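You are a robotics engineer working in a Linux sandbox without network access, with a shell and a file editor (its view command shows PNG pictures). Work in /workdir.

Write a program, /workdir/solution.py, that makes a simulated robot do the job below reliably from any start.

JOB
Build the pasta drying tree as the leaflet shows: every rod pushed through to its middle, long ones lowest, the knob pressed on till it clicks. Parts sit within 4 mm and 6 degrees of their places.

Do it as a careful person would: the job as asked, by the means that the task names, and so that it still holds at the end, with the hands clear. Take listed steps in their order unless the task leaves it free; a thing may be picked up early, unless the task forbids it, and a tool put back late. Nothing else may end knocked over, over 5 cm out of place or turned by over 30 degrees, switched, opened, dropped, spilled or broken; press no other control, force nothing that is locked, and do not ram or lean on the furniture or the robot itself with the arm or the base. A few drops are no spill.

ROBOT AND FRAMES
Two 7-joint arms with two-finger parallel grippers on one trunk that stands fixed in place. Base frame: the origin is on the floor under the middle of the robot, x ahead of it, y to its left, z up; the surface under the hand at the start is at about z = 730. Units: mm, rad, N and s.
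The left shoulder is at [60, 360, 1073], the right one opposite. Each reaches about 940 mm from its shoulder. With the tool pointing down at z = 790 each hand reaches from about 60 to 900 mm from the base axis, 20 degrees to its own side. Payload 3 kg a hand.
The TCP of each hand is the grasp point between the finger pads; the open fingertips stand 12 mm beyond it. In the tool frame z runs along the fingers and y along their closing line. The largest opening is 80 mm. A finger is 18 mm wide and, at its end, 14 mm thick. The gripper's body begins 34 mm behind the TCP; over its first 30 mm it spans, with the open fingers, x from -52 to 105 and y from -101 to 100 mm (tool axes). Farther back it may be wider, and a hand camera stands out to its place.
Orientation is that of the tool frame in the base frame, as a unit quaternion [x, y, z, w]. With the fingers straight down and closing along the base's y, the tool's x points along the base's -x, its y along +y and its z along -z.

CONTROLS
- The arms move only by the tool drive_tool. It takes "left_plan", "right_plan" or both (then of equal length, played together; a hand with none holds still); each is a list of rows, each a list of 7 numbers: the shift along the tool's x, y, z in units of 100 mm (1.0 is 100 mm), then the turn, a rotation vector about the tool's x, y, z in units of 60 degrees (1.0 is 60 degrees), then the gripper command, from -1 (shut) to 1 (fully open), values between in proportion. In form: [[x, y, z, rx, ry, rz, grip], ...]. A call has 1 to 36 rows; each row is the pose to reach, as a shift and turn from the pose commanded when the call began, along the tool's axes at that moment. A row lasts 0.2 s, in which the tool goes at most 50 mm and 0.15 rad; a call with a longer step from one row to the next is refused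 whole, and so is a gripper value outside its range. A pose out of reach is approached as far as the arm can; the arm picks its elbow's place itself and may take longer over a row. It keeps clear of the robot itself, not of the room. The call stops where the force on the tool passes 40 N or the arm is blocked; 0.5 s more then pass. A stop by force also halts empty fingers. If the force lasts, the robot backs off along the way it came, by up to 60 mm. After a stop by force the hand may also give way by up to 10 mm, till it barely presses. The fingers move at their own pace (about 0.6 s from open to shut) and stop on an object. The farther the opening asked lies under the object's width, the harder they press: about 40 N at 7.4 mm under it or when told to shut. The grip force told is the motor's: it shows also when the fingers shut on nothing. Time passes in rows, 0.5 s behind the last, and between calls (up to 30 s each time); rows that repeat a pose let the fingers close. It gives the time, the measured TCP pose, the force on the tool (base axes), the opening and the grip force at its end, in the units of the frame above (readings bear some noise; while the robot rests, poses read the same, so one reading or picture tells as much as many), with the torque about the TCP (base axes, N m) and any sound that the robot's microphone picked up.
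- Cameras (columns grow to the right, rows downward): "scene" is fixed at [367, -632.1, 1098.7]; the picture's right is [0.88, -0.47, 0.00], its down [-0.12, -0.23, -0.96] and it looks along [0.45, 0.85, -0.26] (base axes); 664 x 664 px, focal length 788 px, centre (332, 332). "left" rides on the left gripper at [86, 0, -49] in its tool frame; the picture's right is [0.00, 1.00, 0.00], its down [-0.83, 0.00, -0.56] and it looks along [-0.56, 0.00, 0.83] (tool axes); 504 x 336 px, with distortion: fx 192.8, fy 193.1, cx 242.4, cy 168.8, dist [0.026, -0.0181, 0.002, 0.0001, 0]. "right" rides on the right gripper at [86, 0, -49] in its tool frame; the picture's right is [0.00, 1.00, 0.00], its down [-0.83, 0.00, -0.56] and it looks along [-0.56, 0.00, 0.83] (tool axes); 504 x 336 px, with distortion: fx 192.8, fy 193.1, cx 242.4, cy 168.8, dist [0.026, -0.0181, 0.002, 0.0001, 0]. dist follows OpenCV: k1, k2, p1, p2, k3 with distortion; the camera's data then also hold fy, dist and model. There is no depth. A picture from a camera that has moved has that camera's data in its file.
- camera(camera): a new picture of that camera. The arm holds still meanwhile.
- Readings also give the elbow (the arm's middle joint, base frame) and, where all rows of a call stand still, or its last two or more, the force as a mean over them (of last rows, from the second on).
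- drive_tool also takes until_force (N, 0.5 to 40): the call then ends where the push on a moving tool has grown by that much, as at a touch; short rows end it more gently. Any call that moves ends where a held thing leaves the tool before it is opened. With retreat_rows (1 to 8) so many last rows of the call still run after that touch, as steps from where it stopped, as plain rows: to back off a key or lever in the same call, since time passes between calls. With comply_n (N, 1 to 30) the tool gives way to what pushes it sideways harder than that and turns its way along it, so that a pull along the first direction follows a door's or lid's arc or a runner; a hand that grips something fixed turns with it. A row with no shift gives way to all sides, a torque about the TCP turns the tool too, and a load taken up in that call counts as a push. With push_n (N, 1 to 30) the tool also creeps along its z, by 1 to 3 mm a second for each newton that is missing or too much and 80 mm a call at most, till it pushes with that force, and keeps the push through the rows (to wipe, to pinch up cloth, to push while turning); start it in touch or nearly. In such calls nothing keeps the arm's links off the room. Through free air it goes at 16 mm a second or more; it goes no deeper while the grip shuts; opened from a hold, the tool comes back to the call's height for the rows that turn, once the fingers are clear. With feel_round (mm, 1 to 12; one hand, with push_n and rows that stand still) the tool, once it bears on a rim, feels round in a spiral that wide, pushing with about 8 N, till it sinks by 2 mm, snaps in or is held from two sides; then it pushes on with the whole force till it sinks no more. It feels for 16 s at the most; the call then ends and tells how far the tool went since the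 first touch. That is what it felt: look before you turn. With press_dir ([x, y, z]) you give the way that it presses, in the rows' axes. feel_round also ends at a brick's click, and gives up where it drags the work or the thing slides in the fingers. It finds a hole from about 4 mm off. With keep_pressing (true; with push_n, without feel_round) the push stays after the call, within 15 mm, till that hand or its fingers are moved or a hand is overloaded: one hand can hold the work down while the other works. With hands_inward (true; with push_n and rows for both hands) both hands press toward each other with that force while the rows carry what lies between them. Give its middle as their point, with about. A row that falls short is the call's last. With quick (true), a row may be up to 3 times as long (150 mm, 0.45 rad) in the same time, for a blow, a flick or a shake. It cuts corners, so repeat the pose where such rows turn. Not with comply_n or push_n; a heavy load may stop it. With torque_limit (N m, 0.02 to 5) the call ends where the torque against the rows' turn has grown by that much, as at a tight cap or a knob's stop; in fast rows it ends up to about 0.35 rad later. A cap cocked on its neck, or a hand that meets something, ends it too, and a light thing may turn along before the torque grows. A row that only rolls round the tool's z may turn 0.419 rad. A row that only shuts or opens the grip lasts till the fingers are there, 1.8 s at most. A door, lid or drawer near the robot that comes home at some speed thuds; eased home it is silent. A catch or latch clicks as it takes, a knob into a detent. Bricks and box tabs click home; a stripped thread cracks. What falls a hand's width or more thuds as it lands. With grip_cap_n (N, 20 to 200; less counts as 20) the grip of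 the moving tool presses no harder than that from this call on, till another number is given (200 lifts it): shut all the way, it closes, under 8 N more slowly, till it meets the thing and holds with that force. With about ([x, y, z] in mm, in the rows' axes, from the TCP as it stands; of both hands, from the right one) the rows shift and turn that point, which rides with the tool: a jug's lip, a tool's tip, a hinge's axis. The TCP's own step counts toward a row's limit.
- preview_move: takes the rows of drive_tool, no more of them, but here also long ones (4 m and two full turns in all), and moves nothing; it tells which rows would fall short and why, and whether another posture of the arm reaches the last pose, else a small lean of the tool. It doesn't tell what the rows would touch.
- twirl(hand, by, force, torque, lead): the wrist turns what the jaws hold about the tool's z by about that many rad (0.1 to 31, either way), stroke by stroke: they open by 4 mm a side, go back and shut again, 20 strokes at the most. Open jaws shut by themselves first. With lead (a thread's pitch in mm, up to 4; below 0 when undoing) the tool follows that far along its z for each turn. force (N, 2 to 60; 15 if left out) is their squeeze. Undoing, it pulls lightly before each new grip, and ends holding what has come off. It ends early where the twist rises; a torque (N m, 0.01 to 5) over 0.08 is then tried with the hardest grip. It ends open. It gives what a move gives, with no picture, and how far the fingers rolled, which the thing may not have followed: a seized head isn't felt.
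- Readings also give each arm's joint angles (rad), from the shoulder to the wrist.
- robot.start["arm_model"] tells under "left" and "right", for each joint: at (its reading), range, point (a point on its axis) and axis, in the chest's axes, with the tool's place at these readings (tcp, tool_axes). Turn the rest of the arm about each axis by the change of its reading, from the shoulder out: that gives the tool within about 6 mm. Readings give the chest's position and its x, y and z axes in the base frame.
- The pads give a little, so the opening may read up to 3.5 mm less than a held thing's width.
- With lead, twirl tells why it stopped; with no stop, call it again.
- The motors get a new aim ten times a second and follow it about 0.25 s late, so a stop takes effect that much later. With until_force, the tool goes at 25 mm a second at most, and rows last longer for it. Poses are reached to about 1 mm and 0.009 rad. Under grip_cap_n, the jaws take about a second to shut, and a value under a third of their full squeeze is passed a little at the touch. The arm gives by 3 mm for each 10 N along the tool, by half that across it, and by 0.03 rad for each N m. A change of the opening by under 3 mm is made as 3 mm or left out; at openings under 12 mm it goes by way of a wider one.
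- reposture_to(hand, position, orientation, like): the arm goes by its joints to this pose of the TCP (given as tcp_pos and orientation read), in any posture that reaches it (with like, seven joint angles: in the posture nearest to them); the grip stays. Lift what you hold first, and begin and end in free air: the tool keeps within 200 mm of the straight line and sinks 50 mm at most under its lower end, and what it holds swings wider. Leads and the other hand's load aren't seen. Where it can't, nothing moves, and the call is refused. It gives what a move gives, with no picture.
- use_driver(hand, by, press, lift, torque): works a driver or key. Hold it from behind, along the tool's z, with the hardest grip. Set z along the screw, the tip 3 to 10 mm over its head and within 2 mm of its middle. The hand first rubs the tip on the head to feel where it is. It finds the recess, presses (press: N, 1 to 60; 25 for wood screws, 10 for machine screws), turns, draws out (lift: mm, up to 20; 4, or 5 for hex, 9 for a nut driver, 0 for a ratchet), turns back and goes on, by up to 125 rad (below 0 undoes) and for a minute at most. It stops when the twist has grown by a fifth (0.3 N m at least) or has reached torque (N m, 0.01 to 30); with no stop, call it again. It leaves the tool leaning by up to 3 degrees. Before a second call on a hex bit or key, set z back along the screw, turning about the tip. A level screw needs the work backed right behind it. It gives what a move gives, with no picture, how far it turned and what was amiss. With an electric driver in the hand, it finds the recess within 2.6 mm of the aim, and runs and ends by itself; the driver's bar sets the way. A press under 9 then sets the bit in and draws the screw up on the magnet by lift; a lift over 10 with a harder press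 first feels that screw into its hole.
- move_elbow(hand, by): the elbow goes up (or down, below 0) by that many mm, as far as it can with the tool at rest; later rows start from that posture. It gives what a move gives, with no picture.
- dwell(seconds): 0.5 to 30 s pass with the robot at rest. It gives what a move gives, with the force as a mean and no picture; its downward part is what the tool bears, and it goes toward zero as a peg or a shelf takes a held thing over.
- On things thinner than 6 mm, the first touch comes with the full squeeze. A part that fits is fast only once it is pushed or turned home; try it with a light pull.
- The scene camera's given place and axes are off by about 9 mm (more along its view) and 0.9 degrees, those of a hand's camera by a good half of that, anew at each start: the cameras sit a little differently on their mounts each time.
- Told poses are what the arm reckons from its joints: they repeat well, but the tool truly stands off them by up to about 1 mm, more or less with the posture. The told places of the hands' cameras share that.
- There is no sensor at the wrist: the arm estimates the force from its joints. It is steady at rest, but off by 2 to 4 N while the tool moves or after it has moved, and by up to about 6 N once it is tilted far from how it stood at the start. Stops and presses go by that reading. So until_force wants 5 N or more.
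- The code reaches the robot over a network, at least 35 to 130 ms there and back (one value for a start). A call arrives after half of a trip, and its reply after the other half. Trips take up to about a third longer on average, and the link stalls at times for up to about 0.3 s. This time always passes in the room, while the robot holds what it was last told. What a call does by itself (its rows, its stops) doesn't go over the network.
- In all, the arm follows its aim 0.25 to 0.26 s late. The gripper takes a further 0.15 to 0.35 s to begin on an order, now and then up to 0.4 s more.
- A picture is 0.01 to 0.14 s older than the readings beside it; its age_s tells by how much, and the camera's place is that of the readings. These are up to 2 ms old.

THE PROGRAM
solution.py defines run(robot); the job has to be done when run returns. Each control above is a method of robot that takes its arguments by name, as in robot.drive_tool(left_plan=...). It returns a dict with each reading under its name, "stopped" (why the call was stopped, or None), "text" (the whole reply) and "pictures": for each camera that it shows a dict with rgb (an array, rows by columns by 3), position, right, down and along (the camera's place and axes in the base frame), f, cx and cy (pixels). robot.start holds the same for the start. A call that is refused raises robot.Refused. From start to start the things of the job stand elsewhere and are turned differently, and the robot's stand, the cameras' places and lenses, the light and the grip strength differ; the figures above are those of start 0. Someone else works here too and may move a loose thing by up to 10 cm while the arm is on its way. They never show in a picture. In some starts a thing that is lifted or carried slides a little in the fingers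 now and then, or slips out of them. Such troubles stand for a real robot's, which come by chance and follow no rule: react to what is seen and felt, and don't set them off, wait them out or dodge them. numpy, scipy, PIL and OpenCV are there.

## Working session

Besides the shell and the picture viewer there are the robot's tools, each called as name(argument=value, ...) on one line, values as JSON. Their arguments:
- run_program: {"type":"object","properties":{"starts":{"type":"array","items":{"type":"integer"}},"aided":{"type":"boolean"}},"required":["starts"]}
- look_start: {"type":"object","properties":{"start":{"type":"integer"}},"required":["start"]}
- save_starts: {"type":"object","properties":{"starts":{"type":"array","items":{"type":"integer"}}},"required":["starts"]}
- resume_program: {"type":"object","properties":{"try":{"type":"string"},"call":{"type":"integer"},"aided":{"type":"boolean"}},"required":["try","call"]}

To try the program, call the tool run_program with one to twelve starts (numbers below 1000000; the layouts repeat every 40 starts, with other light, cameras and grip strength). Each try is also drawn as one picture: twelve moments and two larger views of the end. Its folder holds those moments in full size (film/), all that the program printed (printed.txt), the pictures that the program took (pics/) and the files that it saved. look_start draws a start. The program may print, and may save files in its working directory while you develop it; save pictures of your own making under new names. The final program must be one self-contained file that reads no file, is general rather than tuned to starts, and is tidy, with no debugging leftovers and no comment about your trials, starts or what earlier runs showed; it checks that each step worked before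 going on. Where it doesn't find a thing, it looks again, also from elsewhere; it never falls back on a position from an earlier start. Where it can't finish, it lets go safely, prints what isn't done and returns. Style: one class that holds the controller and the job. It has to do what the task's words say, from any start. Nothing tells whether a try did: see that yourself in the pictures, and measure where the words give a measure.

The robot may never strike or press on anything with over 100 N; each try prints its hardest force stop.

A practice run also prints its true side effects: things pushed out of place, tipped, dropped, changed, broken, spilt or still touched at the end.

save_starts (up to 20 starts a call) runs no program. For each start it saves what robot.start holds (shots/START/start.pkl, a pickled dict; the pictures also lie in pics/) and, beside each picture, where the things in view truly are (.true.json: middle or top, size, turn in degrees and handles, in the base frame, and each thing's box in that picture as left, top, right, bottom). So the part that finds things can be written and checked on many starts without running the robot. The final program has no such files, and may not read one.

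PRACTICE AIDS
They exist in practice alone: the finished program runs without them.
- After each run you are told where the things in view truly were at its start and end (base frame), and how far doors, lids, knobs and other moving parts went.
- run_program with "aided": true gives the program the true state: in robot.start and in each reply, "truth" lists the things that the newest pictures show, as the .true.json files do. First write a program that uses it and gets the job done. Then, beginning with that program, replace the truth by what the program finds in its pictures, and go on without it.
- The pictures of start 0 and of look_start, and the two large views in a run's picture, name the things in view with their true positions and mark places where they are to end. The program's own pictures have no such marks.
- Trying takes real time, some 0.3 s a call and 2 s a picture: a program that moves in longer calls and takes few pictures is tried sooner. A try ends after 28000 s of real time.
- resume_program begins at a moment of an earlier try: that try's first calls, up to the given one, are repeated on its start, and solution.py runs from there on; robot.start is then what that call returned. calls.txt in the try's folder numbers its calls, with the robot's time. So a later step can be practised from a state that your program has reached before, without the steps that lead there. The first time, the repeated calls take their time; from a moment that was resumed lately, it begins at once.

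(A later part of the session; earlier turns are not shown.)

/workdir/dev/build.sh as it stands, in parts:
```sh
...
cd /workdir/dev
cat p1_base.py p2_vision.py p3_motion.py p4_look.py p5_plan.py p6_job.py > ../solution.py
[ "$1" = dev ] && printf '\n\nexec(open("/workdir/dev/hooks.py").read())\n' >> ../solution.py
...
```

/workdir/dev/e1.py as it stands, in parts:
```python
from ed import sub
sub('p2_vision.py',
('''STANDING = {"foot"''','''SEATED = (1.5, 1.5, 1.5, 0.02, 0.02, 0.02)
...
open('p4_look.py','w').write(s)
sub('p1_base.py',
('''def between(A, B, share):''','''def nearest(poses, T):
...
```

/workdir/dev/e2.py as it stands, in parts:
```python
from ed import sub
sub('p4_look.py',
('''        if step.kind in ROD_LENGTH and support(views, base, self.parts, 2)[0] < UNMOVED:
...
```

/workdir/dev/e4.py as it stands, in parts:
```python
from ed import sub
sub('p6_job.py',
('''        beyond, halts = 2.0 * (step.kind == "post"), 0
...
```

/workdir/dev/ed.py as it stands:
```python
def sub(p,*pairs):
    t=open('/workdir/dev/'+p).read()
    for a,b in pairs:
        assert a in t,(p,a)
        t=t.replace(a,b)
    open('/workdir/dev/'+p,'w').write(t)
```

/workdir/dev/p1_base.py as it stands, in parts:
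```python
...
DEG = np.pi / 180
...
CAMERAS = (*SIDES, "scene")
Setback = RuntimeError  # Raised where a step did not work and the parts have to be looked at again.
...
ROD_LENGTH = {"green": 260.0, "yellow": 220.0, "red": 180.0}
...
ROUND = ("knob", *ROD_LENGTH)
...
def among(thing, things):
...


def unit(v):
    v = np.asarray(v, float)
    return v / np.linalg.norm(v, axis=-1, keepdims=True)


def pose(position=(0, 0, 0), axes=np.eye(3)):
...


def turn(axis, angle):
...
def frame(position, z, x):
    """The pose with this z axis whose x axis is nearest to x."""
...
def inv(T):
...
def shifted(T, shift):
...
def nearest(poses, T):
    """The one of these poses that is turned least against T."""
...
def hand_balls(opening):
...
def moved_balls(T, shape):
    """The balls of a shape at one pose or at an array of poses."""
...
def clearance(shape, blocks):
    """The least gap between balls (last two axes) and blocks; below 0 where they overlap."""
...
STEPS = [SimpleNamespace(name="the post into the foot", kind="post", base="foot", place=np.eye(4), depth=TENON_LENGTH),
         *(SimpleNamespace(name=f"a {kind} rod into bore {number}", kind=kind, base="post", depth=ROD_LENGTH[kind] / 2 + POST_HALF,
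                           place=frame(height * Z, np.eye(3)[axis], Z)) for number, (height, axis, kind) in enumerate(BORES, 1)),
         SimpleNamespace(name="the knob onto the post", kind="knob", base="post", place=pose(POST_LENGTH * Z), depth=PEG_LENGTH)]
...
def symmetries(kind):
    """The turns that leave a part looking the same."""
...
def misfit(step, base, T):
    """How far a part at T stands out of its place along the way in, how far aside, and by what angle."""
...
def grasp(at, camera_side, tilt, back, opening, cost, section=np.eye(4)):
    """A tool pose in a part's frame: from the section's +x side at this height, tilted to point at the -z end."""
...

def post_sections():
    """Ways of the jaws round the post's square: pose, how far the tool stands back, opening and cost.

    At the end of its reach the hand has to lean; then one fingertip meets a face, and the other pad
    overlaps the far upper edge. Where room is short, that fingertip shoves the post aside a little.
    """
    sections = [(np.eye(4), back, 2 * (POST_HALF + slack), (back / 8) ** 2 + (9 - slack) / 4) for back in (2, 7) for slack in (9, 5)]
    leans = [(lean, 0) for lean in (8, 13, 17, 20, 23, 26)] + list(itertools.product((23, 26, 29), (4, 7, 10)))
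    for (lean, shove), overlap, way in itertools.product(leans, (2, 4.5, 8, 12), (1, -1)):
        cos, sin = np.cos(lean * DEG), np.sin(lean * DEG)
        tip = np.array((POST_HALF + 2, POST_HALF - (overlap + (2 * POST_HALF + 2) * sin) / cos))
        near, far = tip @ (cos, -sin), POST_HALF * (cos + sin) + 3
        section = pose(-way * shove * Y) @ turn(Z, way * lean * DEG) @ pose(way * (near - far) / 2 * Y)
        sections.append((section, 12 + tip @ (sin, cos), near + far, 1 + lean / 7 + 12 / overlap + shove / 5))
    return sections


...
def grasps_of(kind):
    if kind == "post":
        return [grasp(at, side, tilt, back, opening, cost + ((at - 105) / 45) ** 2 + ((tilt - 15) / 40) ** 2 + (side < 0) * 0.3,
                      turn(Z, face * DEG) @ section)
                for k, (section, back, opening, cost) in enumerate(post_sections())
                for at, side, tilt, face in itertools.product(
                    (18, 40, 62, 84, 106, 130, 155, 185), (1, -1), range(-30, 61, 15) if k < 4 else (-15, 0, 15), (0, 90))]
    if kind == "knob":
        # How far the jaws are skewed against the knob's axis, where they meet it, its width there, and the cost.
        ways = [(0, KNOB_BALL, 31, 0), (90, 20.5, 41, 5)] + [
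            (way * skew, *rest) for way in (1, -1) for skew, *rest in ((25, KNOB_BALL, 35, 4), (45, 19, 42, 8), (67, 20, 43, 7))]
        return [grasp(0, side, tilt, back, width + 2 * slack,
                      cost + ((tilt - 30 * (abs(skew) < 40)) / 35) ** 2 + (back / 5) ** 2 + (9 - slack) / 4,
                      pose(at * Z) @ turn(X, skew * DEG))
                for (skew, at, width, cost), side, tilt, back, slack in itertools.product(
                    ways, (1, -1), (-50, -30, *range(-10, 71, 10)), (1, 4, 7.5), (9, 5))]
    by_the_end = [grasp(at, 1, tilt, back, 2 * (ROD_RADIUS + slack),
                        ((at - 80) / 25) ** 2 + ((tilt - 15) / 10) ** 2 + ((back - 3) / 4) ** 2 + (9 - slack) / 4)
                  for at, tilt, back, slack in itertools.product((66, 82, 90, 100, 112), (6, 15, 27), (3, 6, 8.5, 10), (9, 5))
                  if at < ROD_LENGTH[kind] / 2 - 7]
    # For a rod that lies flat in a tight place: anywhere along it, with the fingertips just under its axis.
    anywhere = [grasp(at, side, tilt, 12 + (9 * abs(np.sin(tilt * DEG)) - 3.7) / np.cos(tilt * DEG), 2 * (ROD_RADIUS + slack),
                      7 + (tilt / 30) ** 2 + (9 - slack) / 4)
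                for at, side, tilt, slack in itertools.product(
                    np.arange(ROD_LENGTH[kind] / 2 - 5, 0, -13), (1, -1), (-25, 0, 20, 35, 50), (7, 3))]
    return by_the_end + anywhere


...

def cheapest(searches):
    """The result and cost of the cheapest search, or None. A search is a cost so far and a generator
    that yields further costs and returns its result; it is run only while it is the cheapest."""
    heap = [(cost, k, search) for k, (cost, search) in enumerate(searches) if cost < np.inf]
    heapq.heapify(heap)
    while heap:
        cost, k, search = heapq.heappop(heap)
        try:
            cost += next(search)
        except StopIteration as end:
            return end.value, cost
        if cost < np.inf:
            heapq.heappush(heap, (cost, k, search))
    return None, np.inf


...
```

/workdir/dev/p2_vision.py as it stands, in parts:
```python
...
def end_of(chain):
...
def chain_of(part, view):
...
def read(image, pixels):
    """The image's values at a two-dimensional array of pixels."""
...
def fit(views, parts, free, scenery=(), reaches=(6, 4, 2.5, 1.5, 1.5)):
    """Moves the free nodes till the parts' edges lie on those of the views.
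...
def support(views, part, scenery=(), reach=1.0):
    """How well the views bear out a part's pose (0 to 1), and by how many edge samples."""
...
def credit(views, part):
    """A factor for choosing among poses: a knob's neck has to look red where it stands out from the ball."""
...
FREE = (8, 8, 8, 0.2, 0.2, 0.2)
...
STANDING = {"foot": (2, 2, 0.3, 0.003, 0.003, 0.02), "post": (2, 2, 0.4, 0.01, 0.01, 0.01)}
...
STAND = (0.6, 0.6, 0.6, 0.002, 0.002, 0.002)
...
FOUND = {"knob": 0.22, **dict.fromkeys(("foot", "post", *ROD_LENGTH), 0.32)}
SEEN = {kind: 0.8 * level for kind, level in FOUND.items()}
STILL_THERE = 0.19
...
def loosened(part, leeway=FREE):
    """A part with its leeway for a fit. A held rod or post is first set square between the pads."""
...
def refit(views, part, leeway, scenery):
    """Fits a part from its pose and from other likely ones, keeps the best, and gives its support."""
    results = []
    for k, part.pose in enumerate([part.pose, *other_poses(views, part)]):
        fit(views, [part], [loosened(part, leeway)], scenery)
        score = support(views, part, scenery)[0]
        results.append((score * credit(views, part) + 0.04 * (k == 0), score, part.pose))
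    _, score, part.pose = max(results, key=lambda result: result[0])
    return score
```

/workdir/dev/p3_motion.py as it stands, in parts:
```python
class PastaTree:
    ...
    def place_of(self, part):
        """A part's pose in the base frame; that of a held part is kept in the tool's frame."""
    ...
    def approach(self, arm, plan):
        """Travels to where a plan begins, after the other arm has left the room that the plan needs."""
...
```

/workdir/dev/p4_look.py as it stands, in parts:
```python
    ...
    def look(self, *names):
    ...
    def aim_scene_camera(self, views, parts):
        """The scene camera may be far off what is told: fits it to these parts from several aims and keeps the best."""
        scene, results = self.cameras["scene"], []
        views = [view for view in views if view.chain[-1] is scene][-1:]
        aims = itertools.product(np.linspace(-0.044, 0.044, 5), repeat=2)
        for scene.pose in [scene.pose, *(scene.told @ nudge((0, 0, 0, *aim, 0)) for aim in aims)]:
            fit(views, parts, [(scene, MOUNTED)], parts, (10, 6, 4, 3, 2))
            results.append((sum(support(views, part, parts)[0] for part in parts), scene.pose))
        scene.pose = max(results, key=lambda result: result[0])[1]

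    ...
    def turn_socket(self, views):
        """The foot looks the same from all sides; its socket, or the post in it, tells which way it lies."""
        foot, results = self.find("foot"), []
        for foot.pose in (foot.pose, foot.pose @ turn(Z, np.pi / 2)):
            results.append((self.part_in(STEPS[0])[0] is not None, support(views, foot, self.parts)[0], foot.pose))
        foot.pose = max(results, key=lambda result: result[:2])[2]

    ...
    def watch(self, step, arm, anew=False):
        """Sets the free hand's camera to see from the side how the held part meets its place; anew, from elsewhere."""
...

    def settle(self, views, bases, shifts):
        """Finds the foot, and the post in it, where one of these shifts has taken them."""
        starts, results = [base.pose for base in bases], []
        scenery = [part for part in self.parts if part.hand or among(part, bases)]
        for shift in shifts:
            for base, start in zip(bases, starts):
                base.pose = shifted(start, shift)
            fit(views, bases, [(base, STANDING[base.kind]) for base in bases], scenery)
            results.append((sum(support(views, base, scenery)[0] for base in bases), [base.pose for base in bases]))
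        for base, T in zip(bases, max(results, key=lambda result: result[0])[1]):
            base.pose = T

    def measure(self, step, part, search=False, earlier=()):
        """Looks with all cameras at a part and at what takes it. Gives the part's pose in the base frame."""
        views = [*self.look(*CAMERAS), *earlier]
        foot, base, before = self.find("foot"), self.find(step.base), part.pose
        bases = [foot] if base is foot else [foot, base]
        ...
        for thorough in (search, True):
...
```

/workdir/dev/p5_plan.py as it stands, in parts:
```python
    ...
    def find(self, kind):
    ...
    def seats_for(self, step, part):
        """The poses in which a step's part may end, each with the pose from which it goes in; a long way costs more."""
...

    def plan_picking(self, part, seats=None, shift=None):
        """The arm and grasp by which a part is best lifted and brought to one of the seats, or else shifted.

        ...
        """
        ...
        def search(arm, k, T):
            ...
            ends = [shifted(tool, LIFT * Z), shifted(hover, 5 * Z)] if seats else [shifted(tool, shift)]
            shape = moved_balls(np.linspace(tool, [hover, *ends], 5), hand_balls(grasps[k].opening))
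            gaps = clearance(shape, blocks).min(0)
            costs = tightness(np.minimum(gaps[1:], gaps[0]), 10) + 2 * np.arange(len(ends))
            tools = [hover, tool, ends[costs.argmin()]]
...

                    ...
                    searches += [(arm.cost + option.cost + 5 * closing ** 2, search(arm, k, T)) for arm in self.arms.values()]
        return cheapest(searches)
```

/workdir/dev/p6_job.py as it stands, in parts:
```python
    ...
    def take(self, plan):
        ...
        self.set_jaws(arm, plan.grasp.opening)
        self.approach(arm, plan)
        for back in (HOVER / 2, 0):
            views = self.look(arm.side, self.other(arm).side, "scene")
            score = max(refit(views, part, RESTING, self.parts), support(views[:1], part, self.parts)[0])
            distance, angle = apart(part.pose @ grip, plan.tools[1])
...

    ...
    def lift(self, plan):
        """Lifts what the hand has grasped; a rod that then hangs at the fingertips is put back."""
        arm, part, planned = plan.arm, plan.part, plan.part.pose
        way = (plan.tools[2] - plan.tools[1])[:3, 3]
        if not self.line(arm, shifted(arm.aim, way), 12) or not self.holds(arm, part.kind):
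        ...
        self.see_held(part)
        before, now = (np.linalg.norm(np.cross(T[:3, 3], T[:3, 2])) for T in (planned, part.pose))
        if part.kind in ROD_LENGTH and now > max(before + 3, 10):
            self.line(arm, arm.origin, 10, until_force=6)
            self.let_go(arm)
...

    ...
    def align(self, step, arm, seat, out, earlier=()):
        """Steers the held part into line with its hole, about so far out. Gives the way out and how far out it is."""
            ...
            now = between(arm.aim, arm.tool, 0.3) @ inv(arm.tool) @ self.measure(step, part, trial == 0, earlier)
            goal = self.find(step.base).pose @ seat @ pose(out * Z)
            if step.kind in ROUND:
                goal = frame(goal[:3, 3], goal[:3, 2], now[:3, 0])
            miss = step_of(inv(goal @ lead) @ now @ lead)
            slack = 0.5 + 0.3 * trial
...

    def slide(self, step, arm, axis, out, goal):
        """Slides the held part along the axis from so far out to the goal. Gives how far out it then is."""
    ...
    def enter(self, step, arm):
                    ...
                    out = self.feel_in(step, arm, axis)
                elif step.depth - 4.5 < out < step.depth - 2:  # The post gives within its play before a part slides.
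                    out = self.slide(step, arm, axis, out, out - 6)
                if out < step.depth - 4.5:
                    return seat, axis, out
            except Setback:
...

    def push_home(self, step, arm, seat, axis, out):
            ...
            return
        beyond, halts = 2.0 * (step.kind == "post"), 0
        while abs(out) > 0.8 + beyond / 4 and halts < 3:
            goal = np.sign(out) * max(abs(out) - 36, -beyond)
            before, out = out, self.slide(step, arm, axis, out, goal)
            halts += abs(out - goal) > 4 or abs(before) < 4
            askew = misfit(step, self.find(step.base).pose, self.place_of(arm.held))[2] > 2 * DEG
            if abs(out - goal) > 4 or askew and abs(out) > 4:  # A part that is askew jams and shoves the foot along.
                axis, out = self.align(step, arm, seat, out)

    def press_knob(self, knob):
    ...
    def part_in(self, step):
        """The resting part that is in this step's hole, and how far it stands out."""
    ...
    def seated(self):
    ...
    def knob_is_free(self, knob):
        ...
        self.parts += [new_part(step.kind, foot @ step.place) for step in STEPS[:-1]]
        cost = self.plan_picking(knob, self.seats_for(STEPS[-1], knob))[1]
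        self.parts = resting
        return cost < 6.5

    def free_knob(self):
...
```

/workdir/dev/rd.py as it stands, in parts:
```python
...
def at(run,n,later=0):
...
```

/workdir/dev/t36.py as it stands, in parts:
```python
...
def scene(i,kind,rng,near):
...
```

```bash
cd /workdir/dev; cat > e5.py <<'E'
from ed import sub
sub('p1_base.py',
('''def cheapest(searches):
    """The result and cost of the cheapest search, or None. A search is a cost so far and a generator
    that yields further costs and returns its result; it is run only while it is the cheapest."""
    heap = [(cost, k, search) for k, (cost, search) in enumerate(searches) if cost < np.inf]
''','''def cheapest(searches, limit=np.inf):
    """The result and cost of the cheapest search under the limit, or None. A search is a cost so far and a
    generator that yields further costs and returns its result; it is run only while it is the cheapest."""
    heap = [(cost, k, search) for k, (cost, search) in enumerate(searches) if cost < limit]
'''),
('''        if cost < np.inf:
            heapq''','''        if cost < limit:
            heapq'''),
('''def post_sections():''','''def bite(T):
    """How far inside the pads' outermost corner the axis of a rod at T in the tool's frame lies."""
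    outward = np.cross(T[:3, 2], Y)
    outward *= np.sign(outward[2])
    return abs(outward) @ (9, 0, 12) - outward @ T[:3, 3]


def post_sections():'''),
('''(3, 6, 8.5, 10), (9, 5))
                  if at < ROD_LENGTH[kind] / 2 - 7]''','''(3, 6, 8.5, 10), (9, 5))
                  if at < ROD_LENGTH[kind] / 2 - 7 and back < 9 + tilt / 10]'''))
sub('p5_plan.py',
('''    def plan_picking(self, part, seats=None, shift=None):''','''    def plan_picking(self, part, seats=None, shift=None, limit=np.inf):'''),
('''            shape = moved_balls(np.linspace(tool, [hover, *ends], 5), hand_balls(grasps[k].opening))
            gaps = clearance(shape, blocks).min(0)
''','''            gaps = clearance(moved_balls(np.linspace(tool, [hover, *ends], 5), hand_balls(grasps[k].opening)), blocks).min(0)
'''),
('''        return cheapest(searches)''','''        return cheapest(searches, limit)'''))
sub('p6_job.py',
('''        cost = self.plan_picking(knob, self.seats_for(STEPS[-1], knob))[1]
        self.parts = resting
        return cost < 6.5
''','''        plan, _ = self.plan_picking(knob, self.seats_for(STEPS[-1], knob), limit=6.5)
        self.parts = resting
        return plan is not None
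'''),
('''        arm, part, planned = plan.arm, plan.part, plan.part.pose
''','''        arm, part = plan.arm, plan.part
'''),
('''        before, now = (np.linalg.norm(np.cross(T[:3, 3], T[:3, 2])) for T in (planned, part.pose))
        if part.kind in ROD_LENGTH and now > max(before + 3, 10):
''','''        if part.kind in ROD_LENGTH and bite(part.pose) < min(bite(inv(plan.grasp.pose)) - 2, 4.5):
'''),
('''            goal = self.find(step.base).pose @ seat @ pose(out * Z)
            if step.kind in ROUND:
                goal = frame(goal[:3, 3], goal[:3, 2], now[:3, 0])
''','''            if step.kind in ROD_LENGTH and out > step.depth and bite(part.pose) < 2.5:
                raise Setback(f"the {part.kind} part has slid to the fingertips")
            goal = self.find(step.base).pose @ seat
            if step.kind in ROUND:  # A rod has to go in level even where the post leans.
                goal = frame(goal[:3, 3], goal[:3, 2] * (1, 1, step.kind == "knob"), now[:3, 0])
            goal = goal @ pose(out * Z)
'''),
('''                elif step.depth - 4.5 < out < step.depth - 2:  # The post gives within its play before a part slides.
                    out = self.slide(step, arm, axis, out, out - 6)
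                if out < step.depth - 4.5:
''','''                elif inside < out < step.depth - 1.5:  # The post gives within its play before a part slides.
                    out = self.slide(step, arm, axis, out, min(out - 6, inside - 2))
                if out < inside:
'''),
('''        self.approach(arm, plan)
        self.watch(step, arm)
        for trial in range(3):
''','''        inside = step.depth - (10 if step.kind in ROD_LENGTH else 4.5)
        self.approach(arm, plan)
        self.watch(step, arm)
        for trial in range(3):
'''),
('''        beyond, halts = 2.0 * (step.kind == "post"), 0
        while abs(out) > 0.8 + beyond / 4 and halts < 3:
            goal = np.sign(out) * max(abs(out) - 36, -beyond)
            before, out = out, self.slide(step, arm, axis, out, goal)
            halts += abs(out - goal) > 4 or abs(before) < 4
            askew = misfit(step, self.find(step.base).pose, self.place_of(arm.held))[2] > 2 * DEG
            if abs(out - goal) > 4 or askew and abs(out) > 4:  # A part that is askew jams and shoves the foot along.
                axis, out = self.align(step, arm, seat, out)
''','''        beyond, stroke, halts = 2.0 * (step.kind == "post"), 24, 0
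        while abs(out) > 0.8 + beyond / 4 and halts < 3:
            goal = np.sign(out) * max(abs(out) - stroke, -beyond)
            before, out = out, self.slide(step, arm, axis, out, goal)
            jammed = abs(out - goal) > 4
            askew = misfit(step, self.find(step.base).pose, self.place_of(arm.held))[2] > 2.5 * DEG
            stroke, halts = 10 if jammed else min(2 * stroke, 36), halts + (jammed or abs(before) < 4)
            if jammed or askew and abs(out) > 4:  # A part that is askew jams and shoves the foot along.
                axis, out = self.align(step, arm, seat, out)
'''))
s=open('p4_look.py').read()
a=s.index('    def settle(self'); b=s.index('    def measure(self')
s=s[:a]+'''    def settle(self, views, axis):
        """Finds the foot and the post roughly after a push along this axis, which may have leaned or shoved them."""
        bases = foot, post = self.find("foot"), self.find("post")
        starts, scenery = (foot.pose, post.pose), [part for part in self.parts if part.hand or among(part, bases)]
        leans = [pose(axes=turn(np.cross(Z, axis), angle * DEG)[:3, :3] @ post.pose[:3, :3]) for angle in (0, -1, 1, -2, 2)]
        for shifts in ([0], range(-48, 49, 4)):
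            results = []
            for foot.pose in [shifted(starts[0], shift * axis) for shift in shifts]:
                results.append((support(views, foot, scenery, 2)[0], foot.pose))
            foot.pose = best_of(results)
            results = []
            for post.pose in [shifted(lean, (foot.pose - starts[0] + starts[1])[:3, 3]) for lean in leans]:
                results.append((support(views, post, scenery, 2)[0], post.pose))
            post.pose = best_of(results)
            if max(score for score, _ in results) > UNMOVED:
                break

'''+s[b:]
open('p4_look.py','w').write(s)
E
PYTHONPATH=. python3 e5.py; python3 t44.py 3; grep -n "def measure" -A28 p4_look.py
```

```text
rss 104 [621.35  59.83 756.79]
free False 2.8 109
seats 0.3 109
8.223024822944248 5.6 120
169:    def measure(self, step, part, search=False, earlier=()):
170-        """Looks with all cameras at a part and at what takes it. Gives the part's pose in the base frame."""
171-        views = [*self.look(*CAMERAS), *earlier]
172-        foot, base, before = self.find("foot"), self.find(step.base), part.pose
173-        bases = [foot] if base is foot else [foot, base]
174-        riders = [(rod, inv(base.pose) @ rod.pose) for rod in self.seated() if rod.kind in ROD_LENGTH and rod is not part]
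175-        base.pose = pose(base.pose[:3, 3], nearest(foot.pose @ symmetries("post"), base.pose)[:3, :3])
176-        free = [(node, STANDING[node.kind]) for node in bases]
177-        free += [(stand, STAND) for view in [views[0], *earlier] for stand in view.stands.values()]
178-        for thorough in (search, True):
179-            if thorough:
180-                part.pose = before
181-                refit(views, part, FREE, self.parts)
182-            fit(views, [part, *bases], [loosened(part), *free], self.parts)
183-            if step.kind in ROD_LENGTH and support(views, base, self.parts)[0] < FOUND["post"]:
184-                self.settle(views, bases, np.outer(range(-50, 51, 10), (base.pose @ step.place)[:3, 2]))
185-            for rod, place in riders:
186-                rod.pose = base.pose @ place
187-            if support(views, part, self.parts)[0] > SEEN[part.kind] and support(views, base, self.parts)[0] > STILL_THERE:
188-                return end_of(chain_of(part, views[0]))
189-        raise Setback(f"the {step.base} or the part for it is not where it should be")
```

```bash
cd /workdir/dev; cat > e6.py <<'E'
s=open('p4_look.py').read()
a=s.index('    def settle(self')
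s=s[:a]+'''    def settle(self, views, axis, shifts):
        """Finds the foot and the post roughly after a push along the axis, which may have leaned or shifted them."""
        bases = foot, post = self.find("foot"), self.find("post")
        scenery = [part for part in self.parts if part.hand or among(part, bases)]
        stood, origin, results = (foot.pose, post.pose), pose(post.pose[:3, 3]), []
        for shift, lean in itertools.product(shifts, (0, -1, 1, -2, 2)):
            leaning = origin @ turn(np.cross(Z, axis), lean * DEG) @ inv(origin) @ stood[1]
            foot.pose, post.pose = shifted(stood[0], shift * axis), shifted(leaning, shift * axis)
            score = sum(support(views, base, scenery, 2)[0] for base in bases)
            results.append((score + 0.03 * (lean == 0), (foot.pose, post.pose)))
        foot.pose, post.pose = best_of(results)

    def measure(self, step, part, search=False, earlier=()):
        """Looks with all cameras at a part and at what takes it. Gives the part's pose in the base frame."""
        views = [*self.look(*CAMERAS), *earlier]
        foot, base, before = self.find("foot"), self.find(step.base), part.pose
        bases = [foot] if base is foot else [foot, base]
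        riders = [(rod, inv(base.pose) @ rod.pose) for rod in self.seated() if rod.kind in ROD_LENGTH and rod is not part]
        free = [(node, STANDING[node.kind]) for node in bases]
        free += [(stand, STAND) for view in [views[0], *earlier] for stand in view.stands.values()]
        for thorough, shifts, enough in ((search, [0], FOUND["post"]), (True, range(-48, 49, 4), STILL_THERE)):
            base.pose = pose(base.pose[:3, 3], nearest(foot.pose @ symmetries("post"), base.pose)[:3, :3])
            if step.kind in ROD_LENGTH:
                self.settle(views, (base.pose @ step.place)[:3, 2], shifts)
            if thorough:
                part.pose = before
                refit(views, part, FREE, self.parts)
            fit(views, [part, *bases], [loosened(part), *free], self.parts)
            for rod, place in riders:
                rod.pose = base.pose @ place
            if support(views, part, self.parts)[0] > SEEN[part.kind] and support(views, base, self.parts)[0] > enough:
                return end_of(chain_of(part, views[0]))
        raise Setback(f"the {step.base} or the part for it is not where it should be")
'''
open('p4_look.py','w').write(s)
from ed import sub
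sub('p1_base.py',('''def unit(v):''','''def best_of(results):
    """From pairs of a score and a result, the result with the highest score."""
    return max(results, key=lambda pair: pair[0])[1]


def unit(v):'''))
sub('p4_look.py',
('''        scene.pose = max(results, key=lambda result: result[0])[1]''','''        scene.pose = best_of(results)'''),
('''            results.append((self.part_in(STEPS[0])[0] is not None, support(views, foot, self.parts)[0], foot.pose))
        foot.pose = max(results, key=lambda result: result[:2])[2]''','''            results.append((support(views, foot, self.parts)[0] + (self.part_in(STEPS[0])[0] is not None), foot.pose))
        foot.pose = best_of(results)'''))
sub('p2_vision.py',
('''        results.append((score * credit(views, part) + 0.04 * (k == 0), score, part.pose))
    _, score, part.pose = max(results, key=lambda result: result[0])''','''        results.append((score * credit(views, part) + 0.04 * (k == 0), (score, part.pose)))
    score, part.pose = best_of(results)'''))
E
PYTHONPATH=. python3 e6.py; cat > t45.py <<'E'
"""t45.py run stepindex n...: measure offline"""
from rd import *
st=STEPS[int(sys.argv[2])]
for n in sys.argv[3:]:
    s,V=at(sys.argv[1],int(n),0); s.look=lambda *a:V; part=next(p for p in s.parts if p.hand); t=time.process_time()
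    try: r=s.measure(st,part)
    except Setback as e: print(n,e); continue
    b=s.find('post'); print(n,'out/aside/ang',np.array(misfit(st,b.pose,r))*(1,1,1/DEG),'lean',b.pose[:2,2]/DEG,'foot',s.find('foot').pose[:2,3],'bore',(b.pose@st.place)[:2,3],'sup %.2f'%support(V,b,s.parts)[0],'%.1fs'%(time.process_time()-t))
E
python3 t45.py 044_start291 4 53 54 55 56 58 60; python3 t45.py 044_start291 3 43 44 45 46 47; python3 t45.py 044_start295 2 32 33; python3 t45.py 041_start272 2 36 37 38
```

```text
53 out/aside/ang [131.64  10.7    2.64] lean [-0.11  0.16] foot [742.92 144.58] bore [742.8  144.91] sup 0.57 0.5s
54 out/aside/ang [131.89   1.12   0.37] lean [-0.11  0.16] foot [742.87 144.55] bore [742.78 144.83] sup 0.57 0.5s
55 out/aside/ang [125.67   0.44   2.46] lean [2.33 0.09] foot [742.89 144.66] bore [749.37 144.64] sup 0.54 0.5s
56 out/aside/ang [124.78   9.57   3.47] lean [1.89 0.06] foot [773.77 136.17] bore [781.38 134.05] sup 0.31 4.5s
58 out/aside/ang [125.35   2.5    2.29] lean [ 2.72 -0.21] foot [776.25 134.95] bore [783.74 133.76] sup 0.53 0.5s
60 out/aside/ang [116.12   2.15   2.76] lean [ 0.17 -0.35] foot [785.06 133.33] bore [783.38 130.8 ] sup 0.34 0.4s
43 out/aside/ang [118.01   1.25   0.38] lean [-0.1   0.19] foot [742.21 144.4 ] bore [742.17 144.76] sup 0.54 0.4s
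44 out/aside/ang [81.98  0.05  0.24] lean [-0.11  0.21] foot [742.26 144.33] bore [742.19 144.73] sup 0.53 0.4s
45 out/aside/ang [45.28  0.58  0.22] lean [-0.1   0.19] foot [742.23 144.2 ] bore [742.15 144.6 ] sup 0.53 0.4s
46 out/aside/ang [10.07  0.48  0.25] lean [-0.12  0.17] foot [742.16 144.3 ] bore [742.04 144.7 ] sup 0.54 0.5s
47 out/aside/ang [-0.58  0.55  0.21] lean [-0.12  0.16] foot [742.14 144.38] bore [742.04 144.71] sup 0.54 0.5s
32 out/aside/ang [152.17   0.67   0.22] lean [ 0.09 -0.04] foot [791.73 102.5 ] bore [791.88 102.77] sup 0.57 0.4s
33 out/aside/ang [146.74   1.29   1.88] lean [1.7  0.02] foot [793.34 102.3 ] bore [796.45 102.46] sup 0.56 0.4s
36 out/aside/ang [98.25  0.15  0.11] lean [ 0.1  -0.03] foot [749.18  60.16] bore [749.38  60.2 ] sup 0.55 0.4s
37 out/aside/ang [96.77  0.3   3.93] lean [ 0.27 -0.12] foot [770.38  60.35] bore [771.14  60.23] sup 0.52 4.3s
38 out/aside/ang [93.94  0.74  4.36] lean [ 0.33 -0.2 ] foot [817.95  60.27] bore [818.01  60.32] sup 0.51 4.1s
```

```bash
cd /workdir; ls; ls dev; cat dev/hooks.py; cat dev/build.sh; wc -l dev/p*.py
```

```text
__pycache__
dev
pics
runs
shots
solution.py
start0
__pycache__
bak
build.sh
devtruth.py
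e1.py
e2.py
e3.py
e4.py
e5.py
e6.py
ed.py
exp1.py
extra.py
extra_faults.py
geo.py
hooks.py
kin.py
lay.py
lg.sh
mont.py
p1_base.py
p2_vision.py
p3_motion.py
p4_look.py
p5_plan.py
p6_job.py
probe.py
rd.py
t1.py
t10.py
t11.py
t12.py
t13.py
t14.py
t15.py
t16.py
t17.py
t18.py
t19.py
t2.py
t20.py
t21.py
t22.py
t23.py
t24.py
t25.py
t26.py
t27.py
t28.py
t29.py
t3.py
t30.py
t31.py
t32.py
t33.py
t34.py
t35.py
t36.py
t37.py
t38.py
t39.py
t4.py
t40.py
t41.py
t42.py
t43.py
t44.py
t45.py
t5.py
t6.py
t7.py
t8.py
t9.py
v
vis.py
import pickle,time,traceback,sys,os
_log=open('log.txt','w'); _S=[None]; _dump=open('dump2.pkl','wb'); _N=[0]
np.set_printoptions(precision=1,suppress=True,linewidth=200)
def note(*a):
    s=_S[0]; print(f"{s.reply.get('clock',0):6.1f}" if s and hasattr(s,'reply') else '',*a,file=_log,flush=True)
def _wrap(name,after=None,before=None):
    f=getattr(PastaTree,name)
    def g(s,*a,**k):
        if before: before(s,*a,**k)
        t=time.process_time(); r=f(s,*a,**k); s._dt=time.process_time()-t
        if after: after(s,r,*a,**k)
        return r
    setattr(PastaTree,name,g)
def _state(s): return dict(parts=[(p.kind,p.pose,p.hand and p.hand.side) for p in s.parts],cams={k:(c.pose,c.gain) for k,c in s.cameras.items()},arms={k:(a.tool,a.q,a.width,a.opening,a.aim) for k,a in s.arms.items()})
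def _views(s,pictures): s._n=_N[0]; _N[0]+=1; pickle.dump((pictures,_state(s)),_dump); _dump.flush()
_wrap('views_of',before=_views)
def _look(s,r,*n): s._v=r
_wrap('look',_look)
_refit=refit
def refit(views,part,leeway,scenery):
    b=part.pose; r=_refit(views,part,leeway,scenery); d=step_of(inv(b)@part.pose)
    if len(views)<5 or r<.36 or np.linalg.norm(d[:3])>3: note(f' refit#{_S[0]._n} {part.kind} {"held" if part.hand else ""} s={r:.2f} n={support(views,part,scenery)[1]} moved',d[:3],d[3:]/DEG)
    return r
def _meas(s,r,step,part,*a):
    base=s.find(step.base); o,a,g=misfit(step,base.pose,r); v=s._v
    lead=step.depth-POST_HALF if step.kind in ROD_LENGTH else TENON_LENGTH*(step.kind=='post')
    L=inv(base.pose@step.place)@r; tip=apply(L,-lead*Z)
    note(f' meas#{s._n} out={o:.1f} tip',tip[:2],f'ang={g/DEG:.2f} s',*(f'{support([w],t,s.parts)[0]:.2f}/{support([w],t,s.parts)[1]}' for t in (part,base) for w in v),'base',(base.pose@step.place)[:3,3],'F',part.hand.force if part.hand else '')
_wrap('measure',_meas)
def _drv(s,r,arm,tools,**k):
    h=re.findall('heard:.*',s.reply['text'])
    if not r or h: note(' drive',arm.side,r,str(s.reply['stopped'])[:90],h,'F',arm.force,'left %.1f'%apart(arm.tool,tools[-1])[0],'w',arm.width,[l for l in s.reply['text'].split('\n') if 'reach' in l][:1])
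_wrap('drive',_drv)
def _pp(s,r,part,seats=None,shift=None):
    p=r[0]
    if p is None: note(f'plan {part.kind} NONE {s._dt:.0f}s'); return
    G=p.grasp.pose; note(f"plan {part.kind} {p.arm.side} at{G[2,3]:.0f} tilt{np.degrees(np.arcsin(-G[2,2])):.0f} cam{np.sign(G[2,0]):+.0f} lean{np.degrees(np.arcsin(p.tools[1][2,1])):.0f} op{p.grasp.opening:.0f} c{r[1]:.1f} {s._dt:.0f}s at",p.tools[1][:3,3])
_wrap('plan_picking',_pp)
_wrap('take',lambda s,r,p:note(' took w',p.arm.width,'err',(p.arm.tool-p.tools[1])[:3,3]))
_wrap('do',before=lambda s,st:note('DO',st.name))
_wrap('lay_down',before=lambda s,*a:note('LAY DOWN'))
_wrap('press_knob',lambda s,r,k:note('pressed',s.clicked))
_wrap('watch',lambda s,r,st,a,**x:note(f' watch {s._dt:.0f}s cam',(s.other(a).aim@MOUNT)[:3,3],'holder z',a.aim[:3,2]))
_wrap('survey',lambda s,r,a:note(f'SURVEY {s._dt:.0f}s',[(p.kind,*apply(p.pose,Z*{'post':99,'knob':20.5}.get(p.kind,0)).round().astype(int).tolist()) for p in s.parts[1:]],[round(float(s.part_in(st)[1]),1) for st in STEPS]))
def _rt(s,r,arm,goal):
    if arm.held is not None: note(f' route {s._dt:.0f}s',None if r is None else [(T@arm.held.pose)[:3,3].round().astype(int).tolist() for T in link_poses(arm.shoulder,np.r_[[arm.q],r])[:,7]])
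_wrap('route',_rt)
_wrap('recover',before=lambda s:note('SETBACK',sys.exc_info()[1],[f.name for f in traceback.extract_tb(sys.exc_info()[2]) if f.name!='g'][1:]))
def run(robot):
    s=_S[0]=PastaTree(robot)
    exec(open('/workdir/dev/extra.py').read(),globals(),{'s':s})
    pickle.dump(robot.start,_dump); s.run()
    import resource; note('maxrss',resource.getrusage(resource.RUSAGE_SELF).ru_maxrss>>10)
#!/bin/sh
# build.sh        -> the clean solution.py ;  build.sh dev -> the same with the logging hooks
cd /workdir/dev
cat p1_base.py p2_vision.py p3_motion.py p4_look.py p5_plan.py p6_job.py > ../solution.py
[ "$1" = dev ] && printf '\n\nexec(open("/workdir/dev/hooks.py").read())\n' >> ../solution.py
python3 -m py_compile ../solution.py
   454 dev/p1_base.py
   534 dev/p2_vision.py
   273 dev/p3_motion.py
   184 dev/p4_look.py
    87 dev/p5_plan.py
   331 dev/p6_job.py
    33 dev/probe.py
  1896 total
```

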